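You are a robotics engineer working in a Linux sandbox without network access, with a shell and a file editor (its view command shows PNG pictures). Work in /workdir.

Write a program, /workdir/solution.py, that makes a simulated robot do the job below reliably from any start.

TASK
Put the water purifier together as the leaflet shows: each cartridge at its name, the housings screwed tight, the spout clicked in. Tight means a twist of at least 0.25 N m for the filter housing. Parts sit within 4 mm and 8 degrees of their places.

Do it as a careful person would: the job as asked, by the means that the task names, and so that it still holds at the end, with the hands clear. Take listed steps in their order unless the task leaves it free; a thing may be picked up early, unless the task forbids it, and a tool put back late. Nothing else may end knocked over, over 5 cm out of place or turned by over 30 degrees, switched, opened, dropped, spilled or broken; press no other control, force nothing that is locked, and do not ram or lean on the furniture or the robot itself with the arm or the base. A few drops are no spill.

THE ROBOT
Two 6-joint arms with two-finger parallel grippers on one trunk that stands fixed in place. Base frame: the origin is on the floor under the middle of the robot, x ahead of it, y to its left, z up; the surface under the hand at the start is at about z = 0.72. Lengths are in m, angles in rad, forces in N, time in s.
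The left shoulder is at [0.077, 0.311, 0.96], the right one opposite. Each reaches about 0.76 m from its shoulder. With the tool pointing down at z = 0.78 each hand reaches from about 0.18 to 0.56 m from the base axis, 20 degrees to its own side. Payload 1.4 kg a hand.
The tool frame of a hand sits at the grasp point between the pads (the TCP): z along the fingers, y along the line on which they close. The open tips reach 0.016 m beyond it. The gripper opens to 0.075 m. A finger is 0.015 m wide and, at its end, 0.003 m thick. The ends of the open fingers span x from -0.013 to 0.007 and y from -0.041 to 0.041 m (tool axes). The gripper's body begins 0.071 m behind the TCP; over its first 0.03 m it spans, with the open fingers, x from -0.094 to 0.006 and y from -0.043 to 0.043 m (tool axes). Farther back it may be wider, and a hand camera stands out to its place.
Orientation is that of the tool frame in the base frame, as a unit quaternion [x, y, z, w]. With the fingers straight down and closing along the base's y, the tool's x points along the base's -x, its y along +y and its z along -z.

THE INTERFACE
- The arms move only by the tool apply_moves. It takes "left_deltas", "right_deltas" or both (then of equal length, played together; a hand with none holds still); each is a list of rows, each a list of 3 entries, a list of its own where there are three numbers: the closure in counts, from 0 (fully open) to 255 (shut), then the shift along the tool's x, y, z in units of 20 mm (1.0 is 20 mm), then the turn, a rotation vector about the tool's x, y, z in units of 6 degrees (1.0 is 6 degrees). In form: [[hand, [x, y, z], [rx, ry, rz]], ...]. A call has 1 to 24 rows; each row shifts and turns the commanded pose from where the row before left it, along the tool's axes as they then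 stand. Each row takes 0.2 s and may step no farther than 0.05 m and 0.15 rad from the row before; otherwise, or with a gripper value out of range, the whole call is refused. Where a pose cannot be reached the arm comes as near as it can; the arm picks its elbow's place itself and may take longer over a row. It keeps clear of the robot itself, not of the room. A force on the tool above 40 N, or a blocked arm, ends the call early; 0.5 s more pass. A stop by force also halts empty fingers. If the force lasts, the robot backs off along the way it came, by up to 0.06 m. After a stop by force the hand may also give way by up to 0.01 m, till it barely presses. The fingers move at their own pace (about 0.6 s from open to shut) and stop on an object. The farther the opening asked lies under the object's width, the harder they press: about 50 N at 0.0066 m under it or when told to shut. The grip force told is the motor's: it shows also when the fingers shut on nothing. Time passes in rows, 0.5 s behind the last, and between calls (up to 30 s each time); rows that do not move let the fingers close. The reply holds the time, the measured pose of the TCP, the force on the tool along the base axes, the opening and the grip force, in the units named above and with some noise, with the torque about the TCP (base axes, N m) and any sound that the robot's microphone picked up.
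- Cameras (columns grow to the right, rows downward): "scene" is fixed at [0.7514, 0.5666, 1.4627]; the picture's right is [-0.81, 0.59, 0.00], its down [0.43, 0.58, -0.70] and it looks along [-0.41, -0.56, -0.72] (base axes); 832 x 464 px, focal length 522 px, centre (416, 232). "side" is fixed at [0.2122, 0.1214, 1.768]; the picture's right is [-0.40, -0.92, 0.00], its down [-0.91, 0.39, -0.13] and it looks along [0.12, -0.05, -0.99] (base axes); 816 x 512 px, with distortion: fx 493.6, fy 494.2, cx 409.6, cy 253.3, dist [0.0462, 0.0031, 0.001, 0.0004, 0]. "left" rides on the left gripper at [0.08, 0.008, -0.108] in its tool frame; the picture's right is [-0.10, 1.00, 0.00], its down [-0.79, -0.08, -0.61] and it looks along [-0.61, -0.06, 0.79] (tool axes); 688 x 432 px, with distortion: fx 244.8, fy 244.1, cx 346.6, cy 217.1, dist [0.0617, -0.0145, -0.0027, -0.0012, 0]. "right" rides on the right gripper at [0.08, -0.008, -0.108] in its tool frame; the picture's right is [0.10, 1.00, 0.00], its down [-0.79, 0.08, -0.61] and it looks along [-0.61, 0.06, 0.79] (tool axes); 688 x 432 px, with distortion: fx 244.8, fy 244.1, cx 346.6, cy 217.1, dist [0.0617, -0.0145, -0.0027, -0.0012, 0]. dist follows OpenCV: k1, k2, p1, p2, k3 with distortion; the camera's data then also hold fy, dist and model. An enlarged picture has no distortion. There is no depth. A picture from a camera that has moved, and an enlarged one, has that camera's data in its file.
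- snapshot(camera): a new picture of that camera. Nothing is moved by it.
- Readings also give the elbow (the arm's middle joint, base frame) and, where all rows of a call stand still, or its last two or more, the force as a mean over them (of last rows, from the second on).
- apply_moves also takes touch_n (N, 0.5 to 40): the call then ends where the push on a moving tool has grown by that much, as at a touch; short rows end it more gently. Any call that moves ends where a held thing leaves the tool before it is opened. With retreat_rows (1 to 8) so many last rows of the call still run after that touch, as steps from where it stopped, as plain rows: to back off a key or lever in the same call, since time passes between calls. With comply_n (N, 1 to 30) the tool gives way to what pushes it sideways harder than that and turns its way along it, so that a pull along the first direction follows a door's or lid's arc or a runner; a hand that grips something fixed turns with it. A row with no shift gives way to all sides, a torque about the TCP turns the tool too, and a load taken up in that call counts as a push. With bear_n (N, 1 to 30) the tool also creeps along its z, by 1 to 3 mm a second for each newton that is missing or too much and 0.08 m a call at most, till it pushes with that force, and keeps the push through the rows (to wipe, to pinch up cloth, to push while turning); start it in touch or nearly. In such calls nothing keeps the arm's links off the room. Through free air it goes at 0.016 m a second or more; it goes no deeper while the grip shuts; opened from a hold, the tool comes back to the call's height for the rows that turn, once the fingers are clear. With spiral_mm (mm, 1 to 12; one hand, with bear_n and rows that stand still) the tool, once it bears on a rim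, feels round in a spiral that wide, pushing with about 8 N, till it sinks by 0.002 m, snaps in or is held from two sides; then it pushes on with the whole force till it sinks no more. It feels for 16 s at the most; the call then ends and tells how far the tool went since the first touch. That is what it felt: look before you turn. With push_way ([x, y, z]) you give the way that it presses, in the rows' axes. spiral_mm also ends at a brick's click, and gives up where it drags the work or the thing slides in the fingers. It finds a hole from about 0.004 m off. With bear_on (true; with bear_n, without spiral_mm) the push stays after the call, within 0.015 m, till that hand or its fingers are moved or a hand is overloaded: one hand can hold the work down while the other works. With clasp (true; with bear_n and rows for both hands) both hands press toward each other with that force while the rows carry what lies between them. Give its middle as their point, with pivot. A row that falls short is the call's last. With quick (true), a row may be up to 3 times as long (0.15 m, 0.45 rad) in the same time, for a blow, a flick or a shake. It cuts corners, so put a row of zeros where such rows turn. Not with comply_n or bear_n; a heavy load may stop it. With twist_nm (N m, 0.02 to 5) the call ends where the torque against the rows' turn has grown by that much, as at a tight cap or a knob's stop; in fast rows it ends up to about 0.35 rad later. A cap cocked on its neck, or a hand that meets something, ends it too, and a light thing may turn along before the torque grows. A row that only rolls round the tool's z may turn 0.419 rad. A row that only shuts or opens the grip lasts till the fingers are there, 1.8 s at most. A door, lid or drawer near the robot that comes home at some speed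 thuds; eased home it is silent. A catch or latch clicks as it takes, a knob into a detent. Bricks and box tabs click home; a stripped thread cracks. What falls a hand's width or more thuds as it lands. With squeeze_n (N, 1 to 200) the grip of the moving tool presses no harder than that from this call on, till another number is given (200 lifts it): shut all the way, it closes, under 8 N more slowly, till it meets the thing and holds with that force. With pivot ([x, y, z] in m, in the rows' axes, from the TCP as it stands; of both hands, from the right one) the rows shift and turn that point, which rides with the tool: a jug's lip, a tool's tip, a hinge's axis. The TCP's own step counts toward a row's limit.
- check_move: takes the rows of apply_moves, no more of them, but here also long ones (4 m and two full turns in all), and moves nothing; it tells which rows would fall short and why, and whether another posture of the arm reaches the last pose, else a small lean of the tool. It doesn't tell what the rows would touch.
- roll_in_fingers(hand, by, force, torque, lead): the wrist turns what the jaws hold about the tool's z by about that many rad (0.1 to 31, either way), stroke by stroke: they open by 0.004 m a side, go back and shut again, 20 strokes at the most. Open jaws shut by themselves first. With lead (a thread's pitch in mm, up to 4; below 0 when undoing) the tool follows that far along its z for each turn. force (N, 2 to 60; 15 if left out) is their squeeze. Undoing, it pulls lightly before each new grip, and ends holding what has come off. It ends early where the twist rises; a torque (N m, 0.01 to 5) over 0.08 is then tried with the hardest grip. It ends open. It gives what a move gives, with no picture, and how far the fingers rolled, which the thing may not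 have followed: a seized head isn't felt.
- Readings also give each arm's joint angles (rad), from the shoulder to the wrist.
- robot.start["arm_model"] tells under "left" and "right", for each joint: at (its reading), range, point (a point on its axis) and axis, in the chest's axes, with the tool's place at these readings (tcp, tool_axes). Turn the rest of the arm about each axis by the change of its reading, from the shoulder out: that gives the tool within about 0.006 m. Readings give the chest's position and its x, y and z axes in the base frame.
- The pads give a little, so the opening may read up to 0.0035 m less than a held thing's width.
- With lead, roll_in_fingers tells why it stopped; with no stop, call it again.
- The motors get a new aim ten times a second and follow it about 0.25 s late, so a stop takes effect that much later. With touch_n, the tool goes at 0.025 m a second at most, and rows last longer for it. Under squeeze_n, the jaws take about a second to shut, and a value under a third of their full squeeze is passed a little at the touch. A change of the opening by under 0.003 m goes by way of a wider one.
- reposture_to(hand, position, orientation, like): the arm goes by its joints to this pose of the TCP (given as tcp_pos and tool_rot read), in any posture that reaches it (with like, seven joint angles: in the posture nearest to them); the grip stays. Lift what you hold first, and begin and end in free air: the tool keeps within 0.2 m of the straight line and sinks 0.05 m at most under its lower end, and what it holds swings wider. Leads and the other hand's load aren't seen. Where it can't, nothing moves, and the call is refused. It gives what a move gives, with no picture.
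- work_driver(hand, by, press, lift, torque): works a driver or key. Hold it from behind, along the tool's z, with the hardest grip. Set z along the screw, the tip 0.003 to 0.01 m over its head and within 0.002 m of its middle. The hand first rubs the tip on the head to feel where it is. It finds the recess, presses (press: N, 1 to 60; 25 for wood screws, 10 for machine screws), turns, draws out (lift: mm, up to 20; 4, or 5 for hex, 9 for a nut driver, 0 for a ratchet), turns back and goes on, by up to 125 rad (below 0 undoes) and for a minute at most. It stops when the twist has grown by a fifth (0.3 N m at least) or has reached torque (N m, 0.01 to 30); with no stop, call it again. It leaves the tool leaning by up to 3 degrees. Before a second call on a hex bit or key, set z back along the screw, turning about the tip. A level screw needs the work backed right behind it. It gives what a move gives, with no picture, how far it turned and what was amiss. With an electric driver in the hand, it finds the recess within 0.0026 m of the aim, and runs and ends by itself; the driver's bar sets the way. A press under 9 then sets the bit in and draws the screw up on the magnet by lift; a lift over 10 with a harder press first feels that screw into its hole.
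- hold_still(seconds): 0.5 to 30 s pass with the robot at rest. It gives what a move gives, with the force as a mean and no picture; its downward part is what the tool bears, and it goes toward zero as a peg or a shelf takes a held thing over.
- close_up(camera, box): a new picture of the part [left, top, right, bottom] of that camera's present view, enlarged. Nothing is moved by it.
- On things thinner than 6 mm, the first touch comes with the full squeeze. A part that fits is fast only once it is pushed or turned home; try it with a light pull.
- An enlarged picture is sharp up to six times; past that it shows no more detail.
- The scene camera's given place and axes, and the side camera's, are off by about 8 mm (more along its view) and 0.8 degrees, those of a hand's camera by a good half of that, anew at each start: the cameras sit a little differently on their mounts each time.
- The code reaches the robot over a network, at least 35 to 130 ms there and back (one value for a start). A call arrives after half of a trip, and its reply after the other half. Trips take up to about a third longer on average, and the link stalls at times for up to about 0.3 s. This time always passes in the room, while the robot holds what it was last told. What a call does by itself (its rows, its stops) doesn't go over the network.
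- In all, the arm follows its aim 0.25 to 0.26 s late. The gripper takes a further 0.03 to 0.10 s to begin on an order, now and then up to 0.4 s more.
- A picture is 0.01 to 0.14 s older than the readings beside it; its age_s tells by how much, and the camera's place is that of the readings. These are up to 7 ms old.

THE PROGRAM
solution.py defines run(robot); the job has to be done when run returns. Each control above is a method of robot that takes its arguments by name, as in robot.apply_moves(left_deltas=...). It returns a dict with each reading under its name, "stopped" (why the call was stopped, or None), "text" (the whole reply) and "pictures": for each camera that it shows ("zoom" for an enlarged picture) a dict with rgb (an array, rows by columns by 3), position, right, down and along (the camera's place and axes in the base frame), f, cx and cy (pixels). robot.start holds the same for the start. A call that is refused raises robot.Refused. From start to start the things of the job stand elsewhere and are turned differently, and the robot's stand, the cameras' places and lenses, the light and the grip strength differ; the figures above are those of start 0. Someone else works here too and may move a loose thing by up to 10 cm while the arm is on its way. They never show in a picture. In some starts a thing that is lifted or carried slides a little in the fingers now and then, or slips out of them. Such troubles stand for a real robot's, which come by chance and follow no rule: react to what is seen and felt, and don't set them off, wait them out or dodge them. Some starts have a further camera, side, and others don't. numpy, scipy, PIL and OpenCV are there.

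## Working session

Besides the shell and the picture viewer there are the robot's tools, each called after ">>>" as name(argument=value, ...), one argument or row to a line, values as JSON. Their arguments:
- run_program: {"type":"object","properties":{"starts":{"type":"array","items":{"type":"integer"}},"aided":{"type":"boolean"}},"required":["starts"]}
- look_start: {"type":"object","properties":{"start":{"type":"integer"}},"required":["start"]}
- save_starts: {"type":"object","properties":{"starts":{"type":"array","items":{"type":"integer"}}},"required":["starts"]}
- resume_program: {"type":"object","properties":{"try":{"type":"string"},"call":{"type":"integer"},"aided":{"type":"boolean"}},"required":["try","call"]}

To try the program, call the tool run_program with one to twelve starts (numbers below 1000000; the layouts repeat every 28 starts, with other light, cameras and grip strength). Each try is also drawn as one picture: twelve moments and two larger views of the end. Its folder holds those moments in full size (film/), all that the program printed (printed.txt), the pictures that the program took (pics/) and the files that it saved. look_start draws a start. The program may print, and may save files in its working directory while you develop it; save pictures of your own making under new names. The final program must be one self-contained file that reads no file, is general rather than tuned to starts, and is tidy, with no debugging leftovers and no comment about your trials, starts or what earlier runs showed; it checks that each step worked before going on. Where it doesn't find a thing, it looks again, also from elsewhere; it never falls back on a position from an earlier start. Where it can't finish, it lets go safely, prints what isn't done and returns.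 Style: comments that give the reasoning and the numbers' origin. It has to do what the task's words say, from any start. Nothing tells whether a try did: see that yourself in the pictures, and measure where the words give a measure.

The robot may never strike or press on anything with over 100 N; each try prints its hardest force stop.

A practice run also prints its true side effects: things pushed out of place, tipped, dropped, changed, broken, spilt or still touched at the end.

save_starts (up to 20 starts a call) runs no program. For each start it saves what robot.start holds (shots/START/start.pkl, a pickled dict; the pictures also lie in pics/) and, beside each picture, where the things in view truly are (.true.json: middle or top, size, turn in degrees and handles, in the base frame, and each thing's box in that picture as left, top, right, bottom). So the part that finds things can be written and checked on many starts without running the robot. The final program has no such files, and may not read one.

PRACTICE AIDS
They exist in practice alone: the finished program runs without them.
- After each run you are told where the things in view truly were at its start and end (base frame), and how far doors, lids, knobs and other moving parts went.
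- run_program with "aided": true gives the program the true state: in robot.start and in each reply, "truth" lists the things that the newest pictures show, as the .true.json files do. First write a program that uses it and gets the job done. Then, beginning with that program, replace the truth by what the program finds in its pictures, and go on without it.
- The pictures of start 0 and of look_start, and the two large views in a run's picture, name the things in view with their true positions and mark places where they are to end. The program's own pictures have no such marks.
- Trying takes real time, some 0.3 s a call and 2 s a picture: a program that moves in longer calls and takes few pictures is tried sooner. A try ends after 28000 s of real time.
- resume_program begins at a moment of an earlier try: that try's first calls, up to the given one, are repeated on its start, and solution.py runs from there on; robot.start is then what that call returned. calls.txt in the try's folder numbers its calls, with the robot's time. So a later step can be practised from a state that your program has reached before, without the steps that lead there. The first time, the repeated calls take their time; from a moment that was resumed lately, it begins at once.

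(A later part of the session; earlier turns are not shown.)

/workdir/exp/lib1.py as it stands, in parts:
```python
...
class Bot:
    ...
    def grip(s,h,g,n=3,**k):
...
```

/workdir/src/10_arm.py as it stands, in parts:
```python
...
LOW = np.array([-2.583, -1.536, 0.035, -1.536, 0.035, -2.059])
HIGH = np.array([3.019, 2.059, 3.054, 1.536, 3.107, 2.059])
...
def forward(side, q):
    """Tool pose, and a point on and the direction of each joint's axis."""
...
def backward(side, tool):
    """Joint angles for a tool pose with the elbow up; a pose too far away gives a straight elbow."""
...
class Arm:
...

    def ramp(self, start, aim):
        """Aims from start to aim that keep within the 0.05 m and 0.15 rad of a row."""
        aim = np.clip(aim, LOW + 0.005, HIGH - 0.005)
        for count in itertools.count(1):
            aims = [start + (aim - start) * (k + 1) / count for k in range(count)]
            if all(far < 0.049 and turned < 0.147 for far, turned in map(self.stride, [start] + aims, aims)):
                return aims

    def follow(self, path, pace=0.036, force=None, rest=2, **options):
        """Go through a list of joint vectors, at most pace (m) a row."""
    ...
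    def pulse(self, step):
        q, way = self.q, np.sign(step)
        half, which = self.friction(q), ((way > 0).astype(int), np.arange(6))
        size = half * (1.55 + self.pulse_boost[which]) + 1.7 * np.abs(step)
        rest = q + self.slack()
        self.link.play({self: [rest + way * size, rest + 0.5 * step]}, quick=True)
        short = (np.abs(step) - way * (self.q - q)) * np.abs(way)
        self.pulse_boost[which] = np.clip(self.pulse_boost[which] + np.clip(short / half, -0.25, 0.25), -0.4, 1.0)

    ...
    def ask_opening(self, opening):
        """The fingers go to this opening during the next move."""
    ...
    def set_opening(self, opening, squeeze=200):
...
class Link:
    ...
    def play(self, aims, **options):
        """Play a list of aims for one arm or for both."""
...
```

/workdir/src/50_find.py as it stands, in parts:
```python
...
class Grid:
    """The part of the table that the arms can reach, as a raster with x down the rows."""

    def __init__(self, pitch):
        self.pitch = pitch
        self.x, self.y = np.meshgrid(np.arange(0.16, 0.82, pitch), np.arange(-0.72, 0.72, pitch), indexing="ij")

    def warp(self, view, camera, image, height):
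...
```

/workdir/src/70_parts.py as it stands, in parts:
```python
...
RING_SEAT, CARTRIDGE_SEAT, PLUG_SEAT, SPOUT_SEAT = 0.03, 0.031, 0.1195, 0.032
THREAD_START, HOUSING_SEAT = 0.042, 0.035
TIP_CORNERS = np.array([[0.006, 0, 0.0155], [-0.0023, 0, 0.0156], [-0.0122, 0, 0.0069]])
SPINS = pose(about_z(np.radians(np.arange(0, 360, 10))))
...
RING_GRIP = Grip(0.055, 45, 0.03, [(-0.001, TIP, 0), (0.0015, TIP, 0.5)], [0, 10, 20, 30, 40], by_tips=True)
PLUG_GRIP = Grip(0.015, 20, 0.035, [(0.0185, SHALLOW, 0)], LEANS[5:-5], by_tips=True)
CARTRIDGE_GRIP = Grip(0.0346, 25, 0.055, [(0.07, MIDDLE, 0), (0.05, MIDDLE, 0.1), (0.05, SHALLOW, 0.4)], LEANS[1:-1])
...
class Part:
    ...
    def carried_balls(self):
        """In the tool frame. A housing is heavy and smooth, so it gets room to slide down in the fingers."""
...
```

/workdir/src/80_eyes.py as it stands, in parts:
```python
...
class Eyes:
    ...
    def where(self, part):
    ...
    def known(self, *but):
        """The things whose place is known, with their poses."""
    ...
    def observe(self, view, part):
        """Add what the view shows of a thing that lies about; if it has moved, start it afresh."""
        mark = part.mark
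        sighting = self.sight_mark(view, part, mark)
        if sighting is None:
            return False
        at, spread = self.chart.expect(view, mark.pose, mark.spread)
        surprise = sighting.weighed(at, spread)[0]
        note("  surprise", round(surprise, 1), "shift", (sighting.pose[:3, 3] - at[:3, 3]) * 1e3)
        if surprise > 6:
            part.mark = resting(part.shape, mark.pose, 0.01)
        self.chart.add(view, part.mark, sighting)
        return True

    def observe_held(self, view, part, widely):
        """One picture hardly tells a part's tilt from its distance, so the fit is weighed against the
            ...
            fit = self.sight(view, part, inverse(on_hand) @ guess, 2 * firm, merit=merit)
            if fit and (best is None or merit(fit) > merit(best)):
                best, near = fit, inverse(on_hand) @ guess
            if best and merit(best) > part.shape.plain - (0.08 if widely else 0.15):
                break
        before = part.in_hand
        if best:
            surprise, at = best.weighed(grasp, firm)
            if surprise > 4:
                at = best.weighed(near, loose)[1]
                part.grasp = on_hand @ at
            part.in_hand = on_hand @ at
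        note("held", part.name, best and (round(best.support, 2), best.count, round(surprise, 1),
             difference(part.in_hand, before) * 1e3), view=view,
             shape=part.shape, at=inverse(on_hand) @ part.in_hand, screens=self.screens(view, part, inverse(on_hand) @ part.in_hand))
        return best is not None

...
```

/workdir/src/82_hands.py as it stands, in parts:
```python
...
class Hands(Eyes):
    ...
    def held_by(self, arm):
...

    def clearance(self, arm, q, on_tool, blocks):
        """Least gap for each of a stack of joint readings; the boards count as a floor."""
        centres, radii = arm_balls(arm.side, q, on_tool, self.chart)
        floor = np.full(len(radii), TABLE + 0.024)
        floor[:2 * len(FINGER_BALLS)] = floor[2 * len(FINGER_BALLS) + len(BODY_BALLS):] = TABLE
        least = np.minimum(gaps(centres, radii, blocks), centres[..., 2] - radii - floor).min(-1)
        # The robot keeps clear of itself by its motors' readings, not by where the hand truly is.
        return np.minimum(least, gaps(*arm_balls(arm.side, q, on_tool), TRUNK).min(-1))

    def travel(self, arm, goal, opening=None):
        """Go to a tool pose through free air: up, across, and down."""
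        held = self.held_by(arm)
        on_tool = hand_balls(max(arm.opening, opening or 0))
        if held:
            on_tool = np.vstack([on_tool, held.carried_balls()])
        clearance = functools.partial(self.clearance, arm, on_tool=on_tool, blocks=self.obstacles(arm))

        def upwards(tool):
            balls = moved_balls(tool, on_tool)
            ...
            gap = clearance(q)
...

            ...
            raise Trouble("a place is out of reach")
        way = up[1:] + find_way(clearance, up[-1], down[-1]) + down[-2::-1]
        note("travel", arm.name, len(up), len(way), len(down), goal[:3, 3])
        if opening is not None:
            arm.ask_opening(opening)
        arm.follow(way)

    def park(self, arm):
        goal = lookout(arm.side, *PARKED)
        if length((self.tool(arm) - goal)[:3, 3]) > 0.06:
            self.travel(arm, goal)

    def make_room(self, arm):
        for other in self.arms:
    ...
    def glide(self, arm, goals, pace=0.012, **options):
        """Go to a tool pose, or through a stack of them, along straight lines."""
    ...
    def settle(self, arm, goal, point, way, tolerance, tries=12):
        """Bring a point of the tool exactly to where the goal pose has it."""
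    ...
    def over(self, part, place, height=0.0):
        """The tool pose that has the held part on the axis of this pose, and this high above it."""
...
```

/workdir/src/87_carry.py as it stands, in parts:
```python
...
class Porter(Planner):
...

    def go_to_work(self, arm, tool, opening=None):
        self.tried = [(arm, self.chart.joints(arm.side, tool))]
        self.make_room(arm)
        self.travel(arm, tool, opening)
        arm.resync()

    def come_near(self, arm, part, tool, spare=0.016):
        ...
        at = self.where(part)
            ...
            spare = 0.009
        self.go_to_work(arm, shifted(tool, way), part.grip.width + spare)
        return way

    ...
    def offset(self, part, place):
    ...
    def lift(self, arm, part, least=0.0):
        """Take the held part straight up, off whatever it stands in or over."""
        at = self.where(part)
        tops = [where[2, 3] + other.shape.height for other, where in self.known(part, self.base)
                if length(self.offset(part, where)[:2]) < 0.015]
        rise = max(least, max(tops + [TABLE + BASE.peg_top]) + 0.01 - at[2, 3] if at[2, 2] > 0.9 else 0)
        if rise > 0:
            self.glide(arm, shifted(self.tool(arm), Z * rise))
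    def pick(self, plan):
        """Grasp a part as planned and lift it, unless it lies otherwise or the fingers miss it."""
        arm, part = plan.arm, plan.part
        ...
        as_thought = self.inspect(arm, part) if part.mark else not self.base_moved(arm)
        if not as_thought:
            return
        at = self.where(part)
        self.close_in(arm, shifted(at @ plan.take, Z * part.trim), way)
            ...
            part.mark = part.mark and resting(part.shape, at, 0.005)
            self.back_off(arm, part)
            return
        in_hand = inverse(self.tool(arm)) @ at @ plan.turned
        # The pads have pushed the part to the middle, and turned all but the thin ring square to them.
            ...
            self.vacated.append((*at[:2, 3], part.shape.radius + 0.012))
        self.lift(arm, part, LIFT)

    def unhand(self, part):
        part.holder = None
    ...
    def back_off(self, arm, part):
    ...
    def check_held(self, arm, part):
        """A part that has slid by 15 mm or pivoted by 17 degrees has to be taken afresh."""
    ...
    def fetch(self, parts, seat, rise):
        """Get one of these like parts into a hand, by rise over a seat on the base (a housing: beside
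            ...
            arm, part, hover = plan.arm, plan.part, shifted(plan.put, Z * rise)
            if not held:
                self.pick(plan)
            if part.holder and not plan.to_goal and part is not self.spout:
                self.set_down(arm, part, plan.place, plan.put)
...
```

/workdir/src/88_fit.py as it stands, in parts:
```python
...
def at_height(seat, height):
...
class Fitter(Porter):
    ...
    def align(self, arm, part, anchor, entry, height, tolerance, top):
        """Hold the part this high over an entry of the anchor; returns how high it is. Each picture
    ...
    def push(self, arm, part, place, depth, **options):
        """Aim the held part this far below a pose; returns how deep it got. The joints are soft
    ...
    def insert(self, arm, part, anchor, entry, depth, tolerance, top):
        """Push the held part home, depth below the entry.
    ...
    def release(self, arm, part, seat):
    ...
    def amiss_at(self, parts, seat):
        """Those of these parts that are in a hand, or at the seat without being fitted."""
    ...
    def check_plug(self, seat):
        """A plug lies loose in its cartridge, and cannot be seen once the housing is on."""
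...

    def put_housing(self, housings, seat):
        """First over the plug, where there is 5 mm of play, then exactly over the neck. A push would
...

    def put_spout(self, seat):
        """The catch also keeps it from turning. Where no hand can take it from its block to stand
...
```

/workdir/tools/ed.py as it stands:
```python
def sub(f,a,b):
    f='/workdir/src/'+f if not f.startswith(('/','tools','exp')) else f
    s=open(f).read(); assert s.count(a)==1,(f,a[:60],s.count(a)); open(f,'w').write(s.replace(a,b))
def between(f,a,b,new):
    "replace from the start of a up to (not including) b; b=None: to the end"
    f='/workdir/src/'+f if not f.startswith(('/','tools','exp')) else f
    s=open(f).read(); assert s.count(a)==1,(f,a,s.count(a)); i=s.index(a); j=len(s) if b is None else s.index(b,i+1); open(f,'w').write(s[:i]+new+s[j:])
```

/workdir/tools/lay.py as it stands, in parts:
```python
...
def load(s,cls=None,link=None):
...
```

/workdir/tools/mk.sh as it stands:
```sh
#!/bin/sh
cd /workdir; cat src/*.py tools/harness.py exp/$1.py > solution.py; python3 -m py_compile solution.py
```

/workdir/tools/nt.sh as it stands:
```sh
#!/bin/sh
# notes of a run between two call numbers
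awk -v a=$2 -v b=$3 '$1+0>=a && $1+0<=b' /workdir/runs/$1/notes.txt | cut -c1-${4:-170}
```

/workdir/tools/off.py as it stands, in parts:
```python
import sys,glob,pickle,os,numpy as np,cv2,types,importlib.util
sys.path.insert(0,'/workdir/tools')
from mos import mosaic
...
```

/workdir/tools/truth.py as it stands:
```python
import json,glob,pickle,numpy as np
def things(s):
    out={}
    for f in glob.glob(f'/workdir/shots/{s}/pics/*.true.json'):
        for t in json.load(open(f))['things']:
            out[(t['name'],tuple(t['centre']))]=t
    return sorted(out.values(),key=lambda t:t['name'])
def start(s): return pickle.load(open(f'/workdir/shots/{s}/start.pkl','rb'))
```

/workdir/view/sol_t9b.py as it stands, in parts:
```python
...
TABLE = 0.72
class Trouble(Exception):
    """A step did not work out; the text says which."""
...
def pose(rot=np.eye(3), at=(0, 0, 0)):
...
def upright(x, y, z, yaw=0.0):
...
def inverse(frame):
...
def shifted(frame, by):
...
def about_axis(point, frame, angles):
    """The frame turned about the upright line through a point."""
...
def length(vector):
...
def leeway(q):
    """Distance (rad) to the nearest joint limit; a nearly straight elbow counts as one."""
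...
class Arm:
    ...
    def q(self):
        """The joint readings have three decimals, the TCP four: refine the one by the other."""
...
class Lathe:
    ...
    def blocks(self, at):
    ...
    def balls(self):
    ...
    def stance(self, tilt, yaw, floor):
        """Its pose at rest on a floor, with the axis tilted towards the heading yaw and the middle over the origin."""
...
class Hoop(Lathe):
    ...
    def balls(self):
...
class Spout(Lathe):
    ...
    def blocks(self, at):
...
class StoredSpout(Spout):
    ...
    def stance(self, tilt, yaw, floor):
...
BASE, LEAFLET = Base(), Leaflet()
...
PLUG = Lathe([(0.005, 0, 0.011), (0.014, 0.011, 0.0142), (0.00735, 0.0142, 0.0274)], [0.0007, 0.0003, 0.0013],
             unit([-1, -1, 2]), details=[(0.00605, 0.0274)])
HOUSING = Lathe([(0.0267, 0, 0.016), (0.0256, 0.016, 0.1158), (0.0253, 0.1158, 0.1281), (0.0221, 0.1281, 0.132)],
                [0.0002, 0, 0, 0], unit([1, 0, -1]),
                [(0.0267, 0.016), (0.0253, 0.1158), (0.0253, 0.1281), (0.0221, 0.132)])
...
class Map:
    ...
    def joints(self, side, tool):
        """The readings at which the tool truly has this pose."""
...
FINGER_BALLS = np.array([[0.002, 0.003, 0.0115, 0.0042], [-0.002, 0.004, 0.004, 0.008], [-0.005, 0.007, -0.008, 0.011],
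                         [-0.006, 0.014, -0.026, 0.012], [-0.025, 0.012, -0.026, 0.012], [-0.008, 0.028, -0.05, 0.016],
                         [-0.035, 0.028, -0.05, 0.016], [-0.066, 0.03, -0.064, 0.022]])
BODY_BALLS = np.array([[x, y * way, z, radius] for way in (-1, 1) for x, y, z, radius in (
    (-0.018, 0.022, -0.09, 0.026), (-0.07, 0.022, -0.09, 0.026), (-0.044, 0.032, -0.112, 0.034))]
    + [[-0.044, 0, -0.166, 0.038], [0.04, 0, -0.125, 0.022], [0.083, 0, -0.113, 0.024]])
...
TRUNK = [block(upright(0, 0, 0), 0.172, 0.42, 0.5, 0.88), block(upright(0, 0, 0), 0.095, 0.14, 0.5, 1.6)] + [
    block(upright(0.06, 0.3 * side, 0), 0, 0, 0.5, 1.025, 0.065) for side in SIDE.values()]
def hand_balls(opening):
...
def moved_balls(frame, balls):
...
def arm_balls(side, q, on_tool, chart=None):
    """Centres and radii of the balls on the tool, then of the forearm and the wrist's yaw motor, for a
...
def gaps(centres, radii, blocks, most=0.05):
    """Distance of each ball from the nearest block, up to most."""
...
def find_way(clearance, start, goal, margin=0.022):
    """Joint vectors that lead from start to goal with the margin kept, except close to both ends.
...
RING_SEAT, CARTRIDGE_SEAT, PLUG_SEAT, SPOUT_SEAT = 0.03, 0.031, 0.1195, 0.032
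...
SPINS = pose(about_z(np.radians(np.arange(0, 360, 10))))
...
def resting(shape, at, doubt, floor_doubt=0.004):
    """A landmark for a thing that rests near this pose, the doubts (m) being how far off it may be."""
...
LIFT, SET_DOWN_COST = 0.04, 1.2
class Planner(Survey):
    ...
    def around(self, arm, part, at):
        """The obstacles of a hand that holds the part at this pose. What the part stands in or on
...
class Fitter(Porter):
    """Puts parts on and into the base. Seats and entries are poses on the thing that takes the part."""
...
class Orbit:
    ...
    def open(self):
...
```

```bash
cd /workdir; cp -r src src_bak_031b; cat > /tmp/e1.py <<'E'
import sys; sys.path.insert(0,'/workdir/tools')
from ed import *
# item 2
sub('80_eyes.py','            if surprise > 4:\n','            if surprise > (4 if widely else 5.5):\n')
# item 3
sub('70_parts.py','LEANS[5:-5], by_tips=True','LEANS[3:-3], by_tips=True')
# item 5
sub('10_arm.py','''    def ramp(self, start, aim):
        """Aims from start to aim that keep within the 0.05 m and 0.15 rad of a row."""
        aim = np.clip(aim, LOW + 0.005, HIGH - 0.005)
''','''    def allowed(self, aim):
        """The robot ends a call at an aim that has the fingers in its trunk, though they lag behind it."""
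        aim = np.clip(aim, LOW + 0.005, HIGH - 0.005)
        tool = forward(self.side, aim)[0]
        fingers = moved_balls(tool, hand_balls(self.opening)[:2 * len(FINGER_BALLS)])
        depth = 0.004 - gaps(fingers[:, :3], fingers[:, 3], TRUNK[:1]).min()
        return backward(self.side, shifted(tool, X * depth)) if depth > 0 else aim

    def ramp(self, start, aim):
        """Aims from start to aim that keep within the 0.05 m and 0.15 rad of a row."""
        aim = self.allowed(aim)
''')
sub('10_arm.py','{self: [rest + way * size, rest + 0.5 * step]}','{self: [self.allowed(rest + way * size), self.allowed(rest + 0.5 * step)]}')
between('82_hands.py','    def clearance(self','        clearance = functools.partial','''    def over_bare_table(self, points):
        """Whether no board lies within 0.02 m of the places under these points."""
        if self.bare is None:
            return False
        cells = np.clip((points[..., :2] - Grid.corner) / 0.004, 0, np.array(self.bare.shape) - 1).astype(int)
        return self.bare[cells[..., 0], cells[..., 1]] > 0.02

    def clearance(self, arm, q, on_tool, blocks):
        """Least gap for each of a stack of joint readings; for the gripper's body the boards count as a floor."""
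        centres, radii = arm_balls(arm.side, q, on_tool, self.chart)
        body = slice(2 * len(FINGER_BALLS), 2 * len(FINGER_BALLS) + len(BODY_BALLS))
        heights = centres[..., 2] - radii - TABLE
        heights[..., body] -= np.where(self.over_bare_table(centres[..., body, :]), 0.008, 0.024)
        least = np.minimum(gaps(centres, radii, blocks), heights).min(-1)
        # The robot keeps clear of itself by its motors' readings, not by where the hand truly is.
        return np.minimum(least, gaps(*arm_balls(arm.side, q, on_tool), TRUNK).min(-1))

    def travel(self, arm, goal):
        """Go to a tool pose through free air: up, across, and down."""
        held = self.held_by(arm)
        on_tool = hand_balls(arm.opening)
        if held:
            on_tool = np.vstack([on_tool, held.carried_balls()])
''')
sub('82_hands.py','''        if opening is not None:
            arm.ask_opening(opening)
        arm.follow(way)''','''        arm.follow(way)''')
sub('87_carry.py','''    def go_to_work(self, arm, tool, opening=None):
        self.tried = [(arm, self.chart.joints(arm.side, tool))]
        self.make_room(arm)
        self.travel(arm, tool, opening)
''','''    def go_to_work(self, arm, tool):
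        self.tried = [(arm, self.chart.joints(arm.side, tool))]
        self.make_room(arm)
        self.travel(arm, tool)
''')
sub('87_carry.py','''        self.go_to_work(arm, shifted(tool, way), part.grip.width + spare)
''','''        arm.set_opening(part.grip.width + spare)
        self.go_to_work(arm, shifted(tool, way))
''')
sub('50_find.py','''    def __init__(self, pitch):
        self.pitch = pitch
        self.x, self.y = np.meshgrid(np.arange(0.16, 0.82, pitch), np.arange(-0.72, 0.72, pitch), indexing="ij")
''','''    corner = (0.16, -0.72)

    def __init__(self, pitch):
        self.pitch = pitch
        self.x, self.y = np.meshgrid(*map(np.arange, self.corner, (0.82, 0.72), (pitch, pitch)), indexing="ij")
''')
# item 1
between('87_carry.py','        tops = [where[2, 3]','        if rise > 0:','''        # Under a load the arm ends up to 0.01 m low, and the part may have slid.
        tops = [where[2, 3] + other.shape.height + 0.025 for other, where in self.known(part, self.base)
                if length(self.offset(part, where)[:2]) < 0.015]
        rise = max(least, max(tops + [TABLE + BASE.peg_top + 0.01]) - at[2, 3] if at[2, 2] > 0.9 else 0)
''')
sub('87_carry.py','''        """Grasp a part as planned and lift it, unless it lies otherwise or the fingers miss it."""''','''        """Grasp a part as planned, unless it lies otherwise or the fingers miss it. Returns whether it is held."""''')
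sub('87_carry.py','''        if not as_thought:
            return
''','''        if not as_thought:
            return False
''')
sub('87_carry.py','''            self.back_off(arm, part)
            return
''','''            self.back_off(arm, part)
            return False
''')
sub('87_carry.py','''        self.lift(arm, part, LIFT)

''','''        return True

''')
sub('87_carry.py','''            if not held:
                self.pick(plan)
''','''            if not held and self.pick(plan):
                self.lift(arm, part, LIFT)
''')
between('88_fit.py','    def put_housing(','    def put_spout(','''    def lower_housing(self, housings, seat):
        """Bring a housing down over its plug, where there is 5 mm of play. Returns the arm and the part."""
        self.link.heard = ""
        self.check_plug(seat)
        rim, above = at_height(seat, BASE.neck_top), PLUG_SEAT + PLUG.height + 0.016
        arm, part = self.fetch(housings, at_height(seat, 0.04), above - 0.04)
        self.settle(arm, self.over(part, self.base.mark.pose @ rim, above - BASE.neck_top), part.in_hand[:3, 3], Z, 0.002)
        self.check_held(arm, part)
        if "thud" in self.link.heard:
            raise Trouble("something has fallen, perhaps the plug")
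        self.settle(arm, self.over(part, self.base.mark.pose @ rim, above - BASE.neck_top), part.in_hand[:3, 3], Z, 0.001)
        for height in (0.07, 0.012):
            if self.push(arm, part, self.base.mark.pose @ rim, -height) < -height - 0.008:
                raise Trouble("the housing does not go over its cartridge")
        return arm, part

    def retake_housing(self, part, seat):
        """Ease a housing that has stayed on its neck's rim off it. Returns the arm and the part."""
        for _ in range(3):
            plan = self.plan([part], self.where(part), 0.02)
            if self.pick(plan._replace(take=inverse(plan.place) @ plan.put) if plan.to_goal else plan):
                if not plan.to_goal or length(self.offset(part, self.base.mark.pose @ seat)) > 0.012:
                    break
                # It may have caught in the thread, so it is turned back as it rises.
                self.glide(plan.arm, shifted(about_axis(self.where(part)[:3, 3], self.tool(plan.arm), 0.15), Z * 0.006), 0.004)
                self.check_held(plan.arm, part)
                return plan.arm, part
        raise Trouble("the housing is not on its neck")

    def put_housing(self, housings, seat):
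        """A push would drift onto the neck's rim, so the housing is let fall the last 5 mm."""
        amiss = self.amiss_at(housings, seat)
        arm, part = self.retake_housing(amiss[0], seat) if amiss else self.lower_housing(housings, seat)
        self.align(arm, part, self.base, at_height(seat, BASE.neck_top), 0.003, 0.0008, 0.14)
        self.release(arm, part, seat)

''')
E
python3 /tmp/e1.py; grep -n "travel(\|go_to_work(" src/*.py; cat tools/off.py | head -20
```

```text
src/82_hands.py:50:    def travel(self, arm, goal):
src/82_hands.py:77:            self.travel(arm, goal)
src/84_survey.py:47:        self.travel(arm, tool)
src/87_carry.py:13:    def go_to_work(self, arm, tool):
src/87_carry.py:16:        self.travel(arm, tool)
src/87_carry.py:26:        self.go_to_work(arm, shifted(tool, way))
src/87_carry.py:125:        self.go_to_work(arm, shifted(put, Z * (LIFT + sunk)))
src/87_carry.py:187:                self.go_to_work(arm, stop)
src/87_carry.py:190:                        self.go_to_work(arm, stop)
src/90_job.py:63:            self.travel(arm, part.origin @ pose(at=Z * LIFT) @ inverse(part.in_hand))
import sys,glob,pickle,os,numpy as np,cv2,types,importlib.util
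sys.path.insert(0,'/workdir/tools')
from mos import mosaic
from truth import things
_src=''.join(open(f).read() for f in sorted(glob.glob('/workdir/src/*.py')))+open('/workdir/tools/harness.py').read()
_f='/workdir/view/sol_%s.py'%os.path.basename(sys.argv[0]).replace('.py','').replace('-','x'); open(_f,'w').write(_src); exec(compile(_src,_f,'exec'),globals())
def getlog(run): return pickle.load(open(f'/workdir/runs/{run}/log.pkl','rb'))
def state_at(run,n):
    return next(l['res'] for l in getlog(run)[n::-1] if l and 'time_s' in l.get('res',{}))
def offline(run,name):
    r=types.SimpleNamespace(start=None,log=[]); J=restore(f'/workdir/runs/{run}/ck_{name}.pkl',r)
    n=int([l for l in open(f'/workdir/runs/{run}/notes.txt') if 'CHECKPOINT '+name+' ' in l][0].split()[0]); J.link.readings=state_at(run,n); return J
def zooms(run):
    "call number -> picture dict"
    L=getlog(run); E=[l for l in L if l and l['name']=='close_up' and 'res' in l]
    fs=sorted(glob.glob(f'/workdir/runs/{run}/pics/*_zoom.png'),key=lambda f:int(f.split('/')[-1].split('_')[0]))[-len(E):]
    return {e['n']:(e,f) for e,f in zip(E,fs)}
class FakeArm:
    def __init__(s,st,h): s.side=SIDE[h]; s.name=h; s.link=s; s.readings=st
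    reading=Arm.reading; q=Arm.q; opening=Arm.opening
```

```bash
cd /workdir; cat > /tmp/e2.py <<'E'
import sys; sys.path.insert(0,'/workdir/tools')
from ed import *
sub('82_hands.py','    def travel(self, arm, goal):','    def travel(self, arm, goal, opening=None):')
sub('82_hands.py','on_tool = hand_balls(arm.opening)','on_tool = hand_balls(max(arm.opening, opening or 0))')
between('82_hands.py','        way = up[1:] + find_way','    def park','''        way = up[1:] + find_way(clearance, up[-1], down[-1])
        note("travel", arm.name, len(up), len(way), len(down), goal[:3, 3])
        if opening and opening < arm.opening - 0.004:
            # The fingers narrow only now that they are clear of what they were at.
            arm.follow(way, rest=0)
            arm.set_opening(opening)
            way = way[-1:]
        elif opening:
            arm.ask_opening(opening)
        arm.follow(way + down[-2::-1])

''')
sub('87_carry.py','''    def go_to_work(self, arm, tool):
        self.tried = [(arm, self.chart.joints(arm.side, tool))]
        self.make_room(arm)
        self.travel(arm, tool)
''','''    def go_to_work(self, arm, tool, opening=None):
        self.tried = [(arm, self.chart.joints(arm.side, tool))]
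        self.make_room(arm)
        self.travel(arm, tool, opening)
''')
sub('87_carry.py','''        arm.set_opening(part.grip.width + spare)
        self.go_to_work(arm, shifted(tool, way))
''','''        self.go_to_work(arm, shifted(tool, way), part.grip.width + spare)
''')
E
python3 /tmp/e2.py; export OMP_NUM_THREADS=1; python3 tools/mock.py 13 0 2>&1 | tail -20; cat > /tmp/t11.py <<'E'
exec(open('/workdir/tools/lay.py').read())
import time
def note(*a,**k): pass
J=load(0); rng=np.random.default_rng(0)
for k in range(3):
    for parts,h in ((J.rings,RING_SEAT),(J.cartridges,CARTRIDGE_SEAT)): parts[k].mark=None; parts[k].seat=upright(*BASE.necks[k],h)
p=J.plugs[0]
goal=J.base.mark.pose@upright(*BASE.necks[1],PLUG_SEAT)
for tilt in (53,117):
  for n in range(14):
    while True:
        x,y=rng.uniform(.22,.68),rng.uniform(-.45,.45); yaw=rng.uniform(0,6.28)
        at=shifted(PLUG.stance(np.radians(tilt),yaw,TABLE),[x,y,0]); p.mark=None
        b=moved_balls(at,PLUG.balls())
        if gaps(b[:,:3],b[:,3],J.fixtures+[o for q,w in J.known(p) for o in q.shape.blocks(w)]).min()>.035: break
    p.mark=resting(PLUG,at,.002); t=time.time()
    try: c=J.plan([p],goal,.03); r='%.1f %s lean %d goal %s tilt %d brush %g'%(c.cost,c.arm.name,round(np.degrees(p.grip.leans[c.hold])),c.to_goal,np.degrees(np.arccos(c.place[2,2])),J.brush)
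    except Trouble: r='NONE'
    print(tilt,'%.2f %.2f %d'%(x,y,np.degrees(yaw)),r,'%.0fs'%(time.time()-t),flush=True)
E
python3 /tmp/t11.py
```

```text
The purifier is put together.
13 cpu 34 time 1099 rows 3774 calls 418 pics 104
    PORCH [1.8 2.4 2.5 4.8 3.1 2.6]
    PORCH [1.3 inf 2.2 inf 2.6 inf]
    PORCH [ 0.6 -0.2  1.5  1.   1.7  0.8]
    PLAN spout 2.81 right 25 False [0.356 0.104 0.752] -110 1 0
    PLAN spout 0.519 left 10 True [0.356 0.104 0.752] 0 1 0
    plans 16 max cost [(2.687, 'housing'), (2.81, 'spout'), (2.938, 'end')] brush [] orbits ['0.7889', '0.8906', '0.8456']
The purifier is put together.
0 cpu 22 time 1034 rows 3546 calls 393 pics 100
    PORCH [1.5 0.5 2.3 1.7 3.4 1.4]
    PORCH [1.8 0.8 2.9 1.8 2.7 2. ]
    PORCH [ 1.3 -0.   inf  1.2  2.1  1. ]
    PLAN spout 3.051 right 25 False [0.437 0.016 0.752] -20 1 0
    PLAN spout 0.566 left 20 True [0.437 0.016 0.752] 0 1 0
    plans 14 max cost [(0.6434, 'end'), (1.005, 'end'), (3.051, 'spout')] brush [] orbits ['0.8052', '0.8654', '0.867']
53 0.23 0.28 328 0.4 left lean 20 goal True tilt 0 brush 0 0s
53 0.50 0.21 195 1.9 left lean 20 goal True tilt 0 brush 0 0s
53 0.61 -0.42 262 2.3 right lean 50 goal True tilt 0 brush 0 0s
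53 0.30 0.33 194 2.6 left lean -45 goal False tilt 0 brush 0 2s
53 0.28 0.15 232 1.3 left lean 40 goal True tilt 0 brush 0 0s
53 0.54 -0.10 48 3.0 left lean 60 goal True tilt 0 brush 0 2s
53 0.44 0.35 336 1.2 left lean 40 goal True tilt 0 brush 0 0s
53 0.49 -0.15 140 1.7 right lean 40 goal True tilt 0 brush 0 0s
53 0.26 0.30 283 0.4 left lean 20 goal True tilt 0 brush 0 0s
53 0.33 0.34 21 0.5 left lean 20 goal True tilt 0 brush 0 0s
53 0.49 -0.18 241 3.4 left lean 75 goal False tilt 52 brush 0 7s
53 0.31 0.40 131 0.5 left lean 20 goal True tilt 0 brush 0 0s
53 0.42 0.41 179 1.9 left lean 0 goal True tilt 0 brush 0 0s
53 0.42 0.11 358 1.3 left lean 40 goal True tilt 0 brush 0 0s
117 0.41 0.21 255 3.2 left lean 90 goal False tilt 52 brush 0 6s
117 0.65 -0.35 262 3.8 right lean 90 goal False tilt 52 brush 0.004 7s
117 0.65 0.42 5 NONE 1s
117 0.62 0.43 344 NONE 1s
117 0.29 0.43 320 3.2 left lean 90 goal False tilt 52 brush 0 6s
117 0.59 0.38 95 5.0 left lean 90 goal False tilt 52 brush 0 7s
117 0.24 0.21 221 5.1 left lean -90 goal False tilt 52 brush 0.008 7s
117 0.23 0.20 5 3.2 left lean 90 goal False tilt 52 brush 0 6s
117 0.25 0.31 23 3.1 left lean 90 goal False tilt 52 brush 0 6s
117 0.48 -0.22 86 3.1 right lean 90 goal False tilt 52 brush 0 7s
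117 0.35 0.08 199 3.5 left lean 90 goal False tilt 52 brush 0 6s
117 0.41 0.29 225 4.1 left lean 90 goal False tilt 52 brush 0 6s
117 0.49 0.31 52 5.2 left lean 90 goal False tilt 52 brush 0 6s
117 0.41 0.37 15 NONE 1s
```

```bash
cd /workdir; export OMP_NUM_THREADS=1; python3 - <<'E'
import sys; sys.path.insert(0,'/workdir/tools')
from ed import *
sub('70_parts.py','LEANS[3:-3], by_tips=True','LEANS[3:-1], by_tips=True')
sub('70_parts.py','TIP_CORNERS = np.array([[0.006, 0, 0.0155],','TIP_CORNERS = np.array([[0.006, 0, -0.003], [0.006, 0, 0.0155],')
E
cat > /tmp/t11.py <<'E'
exec(open('/workdir/tools/lay.py').read())
import time
def note(*a,**k): pass
J=load(0); rng=np.random.default_rng(0)
for k in range(3):
    for parts,h in ((J.rings,RING_SEAT),(J.cartridges,CARTRIDGE_SEAT)): parts[k].mark=None; parts[k].seat=upright(*BASE.necks[k],h)
p=J.plugs[0]
goal=J.base.mark.pose@upright(*BASE.necks[1],PLUG_SEAT)
for tilt,x,y,yaw in [(53,.648,.256,0),(53,.648,.256,40),(53,.648,.256,-40),(53,.648,.256,180),(53,.648,.256,90),(117,.65,.42,5),(117,.62,.43,344),(117,.41,.37,15),(117,.65,-.35,262),(117,.24,.21,221),(0,.68,.3,0),(0,.72,.3,0),(0,.62,0,0)]:
    yaw=np.radians(yaw)
    at=shifted(PLUG.stance(np.radians(tilt),yaw,TABLE),[x,y,0])
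    p.mark=resting(PLUG,at,.002); t=time.time()
    try: c=J.plan([p],goal,.03); r='%.1f %s lean %d goal %s tilt %d brush %g'%(c.cost,c.arm.name,round(np.degrees(p.grip.leans[c.hold])),c.to_goal,np.degrees(np.arccos(c.place[2,2])),J.brush)
    except Trouble: r='NONE'
    print(tilt,'%.2f %.2f %d'%(x,y,np.degrees(yaw)),r,'%.0fs'%(time.time()-t),flush=True)
E
python3 /tmp/t11.py
```

```text
53 0.65 0.26 0 NONE 1s
53 0.65 0.26 40 NONE 1s
53 0.65 0.26 -40 NONE 1s
53 0.65 0.26 180 3.0 left lean -15 goal False tilt 0 brush 0.004 2s
53 0.65 0.26 90 NONE 1s
117 0.65 0.42 5 NONE 1s
117 0.62 0.43 344 NONE 7s
117 0.41 0.37 14 3.5 left lean 105 goal False tilt 52 brush 0.004 12s
117 0.65 -0.35 262 3.9 right lean 90 goal False tilt 52 brush 0.004 6s
117 0.24 0.21 221 5.4 left lean 105 goal False tilt 52 brush 0.004 6s
0 0.68 0.30 0 NONE 1s
0 0.72 0.30 0 NONE 1s
0 0.62 0.00 0 2.6 left lean 40 goal True tilt 0 brush 0.008 3s
```

```bash
cd /workdir; export OMP_NUM_THREADS=1; python3 tools/tm.py 031_start38 plug 0 900 'z<760' | cut -c1-1500; echo; python3 tools/tm.py 031_start31 plug 360 500 'z<760' | cut -c1-300; grep -n "TROUBLE\|SOUND" runs/031_start38/notes.txt | cut -c1-150; python3 - <<'E'
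import sys; sys.path.insert(0,'/workdir/tools')
from truth import things
import numpy as np
for s in range(14):
    try: T=things(s)
    except Exception as e: print(s,e); continue
    print(s,[ (t['name'].split()[-1][:4],round(t['centre'][0],2),round(t['centre'][1],2)) for t in T if 'board' not in t['name'] and (t['centre'][0]>.54 or t['centre'][0]<.25)])
E
```

```text
0:(237 250 733 53) (568 381 733 -98) (605 319 733 -3) 276:(237 250 733 53) (568 379 734 -98) (605 319 733 -3) 277:(237 250 733 53) (605 319 733 -3) 312:(237 250 733 53) (652 276 732 9) 349:(236 250 734 54) (652 276 732 9) 350:(652 276 732 9) 396:(386 217 750 125) (652 276 732 9) 397:(385 217 734 125) (652 276 732 9) 398:(385 217 734 124) (652 276 732 9) 399:(384 217 733 125) (652 276 732 9) 481:(384 216 734 125) (652 276 732 9) 482:(652 276 732 9)

368:(531 -123 732 -137)
304:148 TROUBLE the mineral cartridge is not where it was
619:314 TROUBLE the end plug is not where it was
851:391 TROUBLE the end plug does not come to rest over its place
1216:517 TROUBLE no hand can take the end plug to its place
1219:517 TROUBLE no hand can take the end plug to its place
1541:595 TROUBLE no hand can take the end plug to its place
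1657:619 TROUBLE no hand can take the end plug to its place
1822:665 TROUBLE no hand can take the end plug to its place
0 [('plug', 0.24, 0.1), ('plug', 0.57, 0.02), ('hous', 0.59, -0.19), ('ring', 0.54, 0.23)]
1 [('hous', 0.68, -0.41)]
2 [('plug', 0.62, 0.07), ('plug', 0.58, -0.04), ('hous', 0.61, -0.4), ('ring', 0.6, 0.18)]
3 [('cart', 0.55, 0.4), ('plug', 0.58, 0.15), ('hous', 0.59, -0.13), ('ring', 0.56, 0.24)]
4 [('plug', 0.57, -0.05), ('hous', 0.58, -0.22)]
5 [('cart', 0.65, 0.39), ('plug', 0.6, 0.1), ('hous', 0.56, -0.15), ('ring', 0.56, 0.26)]
6 [('cart', 0.55, 0.51), ('plug', 0.25, 0.29), ('plug', 0.58, 0.16), ('hous', 0.24, -0.18), ('ring', 0.56, 0.28)]
7 [('plug', 0.21, 0.01), ('cart', 0.22, 0.07)]
8 [('plug', 0.59, 0.07), ('hous', 0.55, -0.11)]
9 [('cart', 0.57, 0.32), ('plug', 0.57, 0.38), ('hous', 0.56, -0.31)]
10 [('plug', 0.57, 0.38), ('plug', 0.24, 0.25), ('plug', 0.6, 0.32), ('hous', 0.57, -0.13), ('cart', 0.22, 0.42)]
11 [('cart', 0.59, 0.19), ('plug', 0.2, -0.03), ('plug', 0.21, 0.11), ('hous', 0.22, -0.29)]
12 [('cart', 0.57, 0.26), ('plug', 0.63, 0.15), ('hous', 0.65, -0.44)]
13 [('plug', 0.19, 0.01), ('plug', 0.22, 0.1), ('hous', 0.24, -0.23), ('cart', 0.23, 0.3)]
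```

```bash
cd /workdir; export OMP_NUM_THREADS=1; ls runs/031_start38 | grep -v fit_ ; cat runs/031_start38/printed.txt | tail -20; python3 tools/calls.py 031_start38 268 281; python3 tools/calls.py 031_start38 306 314;  sh tools/nt.sh 031_start38 266 280 150 | grep -v "surprise"; python3 - <<'E'
import pickle
L=pickle.load(open('/workdir/runs/031_start38/log.pkl','rb'))
for l in L[260:316]:
    T=l.get('res',{}).get('truth') or []
    if isinstance(T,dict): T=[t for v in T.values() for t in v]
    P=[([round(x*1e3) for x in t['centre']],t.get('tilt')) for t in T if 'plug' in t['name'] and t['centre'][0]>.58 ]
    if P: print(l['n'],l['name'],P)
E
```

```text
calls.txt
film
film.png
fits.pkl
log.pkl
notes.txt
pics
printed.txt
solution.py
Mishap: the mineral cartridge is not where it was.
Mishap: the end plug is not where it was.
Mishap: the end plug does not come to rest over its place.
Mishap: no hand can take the end plug to its place.
Mishap: no hand can take the end plug to its place.
Mishap: no hand can take the end plug to its place.
Mishap: no hand can take the end plug to its place.
Mishap: no hand can take the end plug to its place.
CAP
time 1275.4 calls 666 665 wall 2202 robot 1510 cpu 409
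268 pic left
269 apply left 19 150  [552.  382.6 786.2] F [0.3 0.5 1.5] T [-0.04, 0.08, -0.07] 31.3  
270 repos left 0   [552.1 382.3 786.7] F [-0.1  0.4 -0.5] T [0.01, -0.01, 0.0] 31.3  
271 pic left
272 apply left 8 150  [563.7 379.2 765.4] F [-6.2 -0.8  1.1] T [0.01, 0.1, 0.07] 31.3  
273 apply left 6 150  [570.1 384.  754.2] F [-7.5 -2.   1.4] T [0.01, 0.07, 0.07] 31.3  
274 apply left 2 150 {'quick': True} [567.8 381.  754.7] F [-0.7 -0.8 -0.5] T [-0.05, 0.04, 0.04] 31.3  
275 apply left 2 150 {'quick': True} [566.1 379.4 754.1] F [-5.3 -1.7  0.1] T [0.02, -0.03, 0.0] 31.3  
276 apply left 2 255 {'squeeze_n': 20} [566.4 379.3 754.3] F [-3.5  0.3  0.3] T [-0.06, 0.0, 0.03] 13.8  
277 apply left 10 255  [566.1 379.2 812.1] F [-1.2 -1.  -2.3] T [0.0, -0.06, 0.0] 13.8  
278 apply left 15 255  [440.6  52.7 906.5] F [ 5.9 -2.9  1. ] T [0.02, 0.09, -0.08] 13.8  
279 repos left 0   [440.6  53.3 905.8] F [ 0.1  0.3 -0.9] T [-0.02, -0.02, 0.0] 13.8  
280 pic left
281 pic left
306 apply left 7 255  [441.   53.3 876.1] F [0.  0.2 2.3] T [0.09, 0.06, -0.01] 13.8  
307 apply left 3 255  [441.4  53.4 874.4] F [-0.1  0.3  1.8] T [0.07, 0.04, 0.01] 13.8  
308 apply left 1 255  [441.6  53.  875. ] F [-0.6  0.3 -1. ] T [0.0, -0.02, 0.02] 13.8  
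309 apply left 2 167 {'squeeze_n': 200} [441.9  53.4 875.1] F [-0.3  0.5  0.1] T [-0.02, 0.0, 0.02] 26.0  
310 apply left 6 167  [434.   60.9 909.9] F [-0.4 -0.7 -3.4] T [-0.04, -0.07, 0.07] 26.0  
311 pic left
312 apply left 17 150  [590.4 325.3 786.2] F [0.3 0.6 2.4] T [-0.02, 0.07, -0.04] 30.8  
313 repos left 0   [590.6 325.7 786.8] F [ 0.  -0.7  1. ] T [0.01, -0.02, 0.03] 30.8  
314 pic left
268 observe base (0.72 246)
268 observe sediment cartridge (0.88 198)
268 examine sediment cartridge ((0.8797 1 0 -35)) 1 [0.298 0.136 0.801] [0. 0. 1.]
268 SITS sediment cartridge [-0.3  0.2 -1.1] [-0.093  0.095] 0.05723
268 SITS sediment cartridge [-0.3  0.2 -1.1] [-0.093  0.095] 0.05723
268 wall 925 robot 590
268 ===== fit the end plug at neck 3 469.3
268 PLAN end plug 0.3397 left 20 True [0.435 0.04  0.84 ] 0 1 0
268 travel left 2 6 5 [0.553 0.363 0.789]
271 observe end plug None
271 observe end plug None
271 observe end plug None
271 observe end plug None
271 examine end plug ((0 0 53 150) (0 0 117 150) (0 0 117 -120) (0 0 117 120)) 1 [0.568 0.366 0.737] [0.799 0.    0.602]
271 observe end plug (0.83 108)
271 examine end plug ((0.8306 1 0 10)) 1 [0.568 0.366 0.735] [-0.008 -0.004  1.   ]
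271 observe end plug (0.82 107)
275 settle [4.2 2.9 1.1] -> [ 0.1 -1.5  0.9] [-0.684  0.31  -0.214] 2
276 gripped end plug 0.0138 16.7
277 travel left 1 2 1 [0.433 0.041 0.905]
280 observe base (0.86 102)
260 apply_moves [([605, 319, 733], 0)]
261 apply_moves [([605, 319, 733], 0)]
262 close_up [([605, 319, 733], 0)]
263 apply_moves [([605, 319, 733], 0)]
264 apply_moves [([605, 319, 733], 0)]
265 apply_moves [([605, 319, 733], 0)]
266 apply_moves [([605, 319, 733], 0)]
267 apply_moves [([605, 319, 733], 0)]
268 close_up [([605, 319, 733], 0)]
269 apply_moves [([605, 319, 733], 0)]
270 reposture_to [([605, 319, 733], 0)]
271 close_up [([605, 319, 733], 0)]
272 apply_moves [([605, 319, 733], 0)]
273 apply_moves [([605, 319, 733], 0)]
274 apply_moves [([605, 319, 733], 0)]
275 apply_moves [([605, 319, 733], 0)]
276 apply_moves [([605, 319, 733], 0)]
277 apply_moves [([605, 319, 733], 0)]
278 apply_moves [([605, 319, 733], 0)]
279 reposture_to [([605, 319, 733], 0)]
280 close_up [([605, 319, 733], 0)]
281 close_up [([605, 319, 733], 0)]
282 apply_moves [([605, 319, 733], 0)]
283 apply_moves [([605, 319, 733], 0)]
284 apply_moves [([605, 319, 733], 0)]
285 apply_moves [([605, 319, 733], 0)]
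286 apply_moves [([605, 319, 733], 0)]
287 apply_moves [([605, 319, 733], 0)]
288 close_up [([605, 319, 733], 0)]
289 apply_moves [([605, 319, 733], 0)]
290 apply_moves [([605, 319, 733], 0)]
291 apply_moves [([605, 319, 733], 0)]
292 apply_moves [([605, 319, 733], 0)]
293 apply_moves [([605, 319, 733], 0)]
294 apply_moves [([605, 319, 733], 0)]
295 apply_moves [([605, 319, 733], 0)]
296 apply_moves [([605, 319, 733], 0)]
297 close_up [([605, 319, 733], 0)]
298 apply_moves [([605, 319, 733], 0)]
299 apply_moves [([605, 319, 733], 0)]
300 apply_moves [([605, 319, 733], 0)]
301 apply_moves [([605, 319, 733], 0)]
302 apply_moves [([605, 319, 733], 0)]
303 apply_moves [([605, 319, 733], 0)]
304 apply_moves [([605, 319, 733], 0)]
305 close_up [([605, 319, 733], 0)]
306 apply_moves [([605, 319, 733], 0)]
307 apply_moves [([605, 319, 733], 0)]
308 apply_moves [([605, 319, 733], 0)]
309 apply_moves [([605, 319, 733], 0)]
310 apply_moves [([605, 319, 733], 0)]
311 close_up [([605, 319, 733], 0)]
312 apply_moves [([652, 276, 732], 48)]
313 reposture_to [([652, 276, 732], 48)]
314 close_up [([652, 276, 732], 48)]
315 apply_moves [([652, 276, 732], 48)]
```

```bash
cd /workdir; export OMP_NUM_THREADS=1; cat > /tmp/t12.py <<'E'
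exec(open('/workdir/tools/lay.py').read())
def note(*a,**k): pass
J=load(38)
for k in range(3):
    for parts,h in ((J.rings,RING_SEAT),(J.cartridges,CARTRIDGE_SEAT)): parts[k].mark=None; parts[k].seat=upright(*BASE.necks[k],h)
p=J.plugs[0]
for o in J.plugs[1:]: o.mark=None
arm=J.arms[0]
for tilt,x,y,yaw in [(53,.652,.276,9),(53,.652,.276,90),(0,.68,.3,0)]:
    at=shifted(PLUG.stance(np.radians(tilt),np.radians(yaw),TABLE),[x,y,0]); p.mark=resting(PLUG,at,.002)
    tools=at@SPINS@p.grip.holds[:,None]; q=J.chart.joints(arm.side,tools); hb=hand_balls(p.grip.width+.008)
    lw=leeway(q); cl=J.clearance(arm,q,hb,J.around(arm,p,at)); c,r=arm_balls(arm.side,q,hb,J.chart); low=c[...,2]-r-TABLE
    R=[(min(lw[h,s]-.07,cl[h,s]*10),round(math.degrees(p.grip.leans[h])),s*10,round(lw[h,s],2),q[h,s].round(2),round(cl[h,s]*1e3),round(low[h,s].min()*1e3),low[h,s].argmin(),round(np.degrees(np.arccos(-tools[h,s,2,2]))),round(tools[h,s,2,1],2)) for h,s in zip(*np.nonzero(lw>-0.3))]
    R.sort(key=lambda r:-r[0]); print(tilt,x,y,yaw,J.over_bare_table(np.array([[x-.1,y,0]])))
    for r in R[:6]: print('  ',*r[1:])
    try: c=J.plan([p],J.base.mark.pose@upright(*BASE.necks[1],PLUG_SEAT),.03); print(c.cost,J.brush,np.degrees(p.grip.leans[c.hold]))
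    except Trouble: print('NONE')
E
python3 /tmp/t12.py
```

```text
53 0.652 0.276 9 [False]
   90 0 0.64 [0.04 1.15 1.09 0.29 1.69 0.16] 12 12 1 37 0.0
   90 10 0.52 [0.09 1.21 0.97 0.4  1.89 0.22] 11 11 1 38 0.14
   90 350 0.69 [-0.02  1.13  1.14  0.23  1.48  0.12] 11 11 0 38 -0.14
   90 20 0.29 [0.14 1.33 0.74 0.57 2.09 0.28] 9 9 1 41 0.27
   90 340 0.69 [-0.08  1.14  1.14  0.2   1.28  0.07] 9 9 0 41 -0.27
   90 330 0.63 [-0.13  1.19  1.08  0.22  1.07  0.03] 6 8 0 46 -0.4
2.37542268721256 0 90.0
53 0.652 0.276 90 [False]
   -60 160 0.3 [ 0.11  1.3   0.75  0.82  1.69 -1.67] 12 12 1 18 0.27
   -75 140 0.22 [ 0.16  1.09  1.46 -0.04  1.92 -1.84] 12 12 1 42 0.51
   -75 150 0.34 [ 0.18  1.17  1.17  0.35  1.95 -1.72] 12 13 1 35 0.4
   -60 150 0.28 [ 0.1   1.11  1.19  0.42  1.66 -1.78] 11 11 1 26 0.4
   -45 160 0.2 [ 0.03  1.32  0.65  0.93  1.41 -1.75] 10 10 1 17 0.27
   50 330 0.33 [-0.12  1.28  0.78  0.7   1.41  1.16] 10 10 0 24 -0.4
2.536136864490661 0 40.0
0 0.68 0.3 0 [False]
   40 0 0.58 [-0.03  1.17  1.03  0.26  1.56 -0.01] 19 20 0 40 0.0
   40 10 0.56 [-0.    1.18  1.01  0.28  1.69  0.14] 19 20 1 40 0.0
   40 350 0.56 [-0.05  1.18  1.01  0.28  1.43 -0.17] 19 20 0 40 0.0
   40 20 0.5 [0.02 1.21 0.95 0.34 1.81 0.3 ] 19 20 1 40 0.0
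   40 340 0.49 [-0.08  1.21  0.94  0.34  1.31 -0.33] 19 20 0 40 0.0
   40 30 0.38 [0.04 1.26 0.83 0.46 1.93 0.46] 19 20 1 40 0.0
1.0700574896724073 0 40.0
```

```bash
cd /workdir; export OMP_NUM_THREADS=1; cp exp/full.py exp/rim.py; cat >> exp/rim.py <<'E'
_AL=Fitter.align; _ONCE=[]
def _align(s,arm,part,anchor,entry,height,tolerance,top):
    if part.shape is HOUSING and not _ONCE:
        a=(s.link.readings['time_s']*10)%6.283; _ONCE.append(a); note('HOOK',a)
        entry=shifted(entry,0.003*np.array([math.cos(a),math.sin(a),0]))
    return _AL(s,arm,part,anchor,entry,height,tolerance,top)
Fitter.align=_align
E
python3 tools/mock.py 1 30 3 2>&1 | grep -v PORCH; sh tools/mk.sh rim
```

```text
The purifier is put together.
1 cpu 37 time 1093 rows 3748 calls 418 pics 101
    PLAN spout 1.163 right 25 True [ 0.439 -0.086  0.752] 0 1 0
    plans 16 max cost [(2.188, 'mineral'), (2.205, 'housing'), (5.89, 'housing')] brush [] orbits ['0.7739', '0.8524', '1.042']
The purifier is put together.
30 cpu 24 time 1042 rows 3538 calls 404 pics 103
    PLAN spout 3.166 right 25 False [ 0.264 -0.004  0.752] -130 1 0
    PLAN spout 0.8031 right 10 True [ 0.264 -0.004  0.752] 0 1 0
    plans 14 max cost [(0.8682, 'end'), (2.51, 'carbon'), (3.166, 'spout')] brush [] orbits ['1.557', '1.042', '0.8794']
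The purifier is put together.
3 cpu 40 time 1114 rows 3732 calls 446 pics 111
    PLAN spout 4.12 right 25 False [ 0.335 -0.012  0.752] 100 1 0
    PLAN spout 1.194 left 25 True [ 0.335 -0.012  0.752] 0 1 0
    plans 16 max cost [(2.003, 'housing'), (4.12, 'spout'), (4.52, 'housing')] brush [] orbits ['2.193', '1.583', '0.9413']
```

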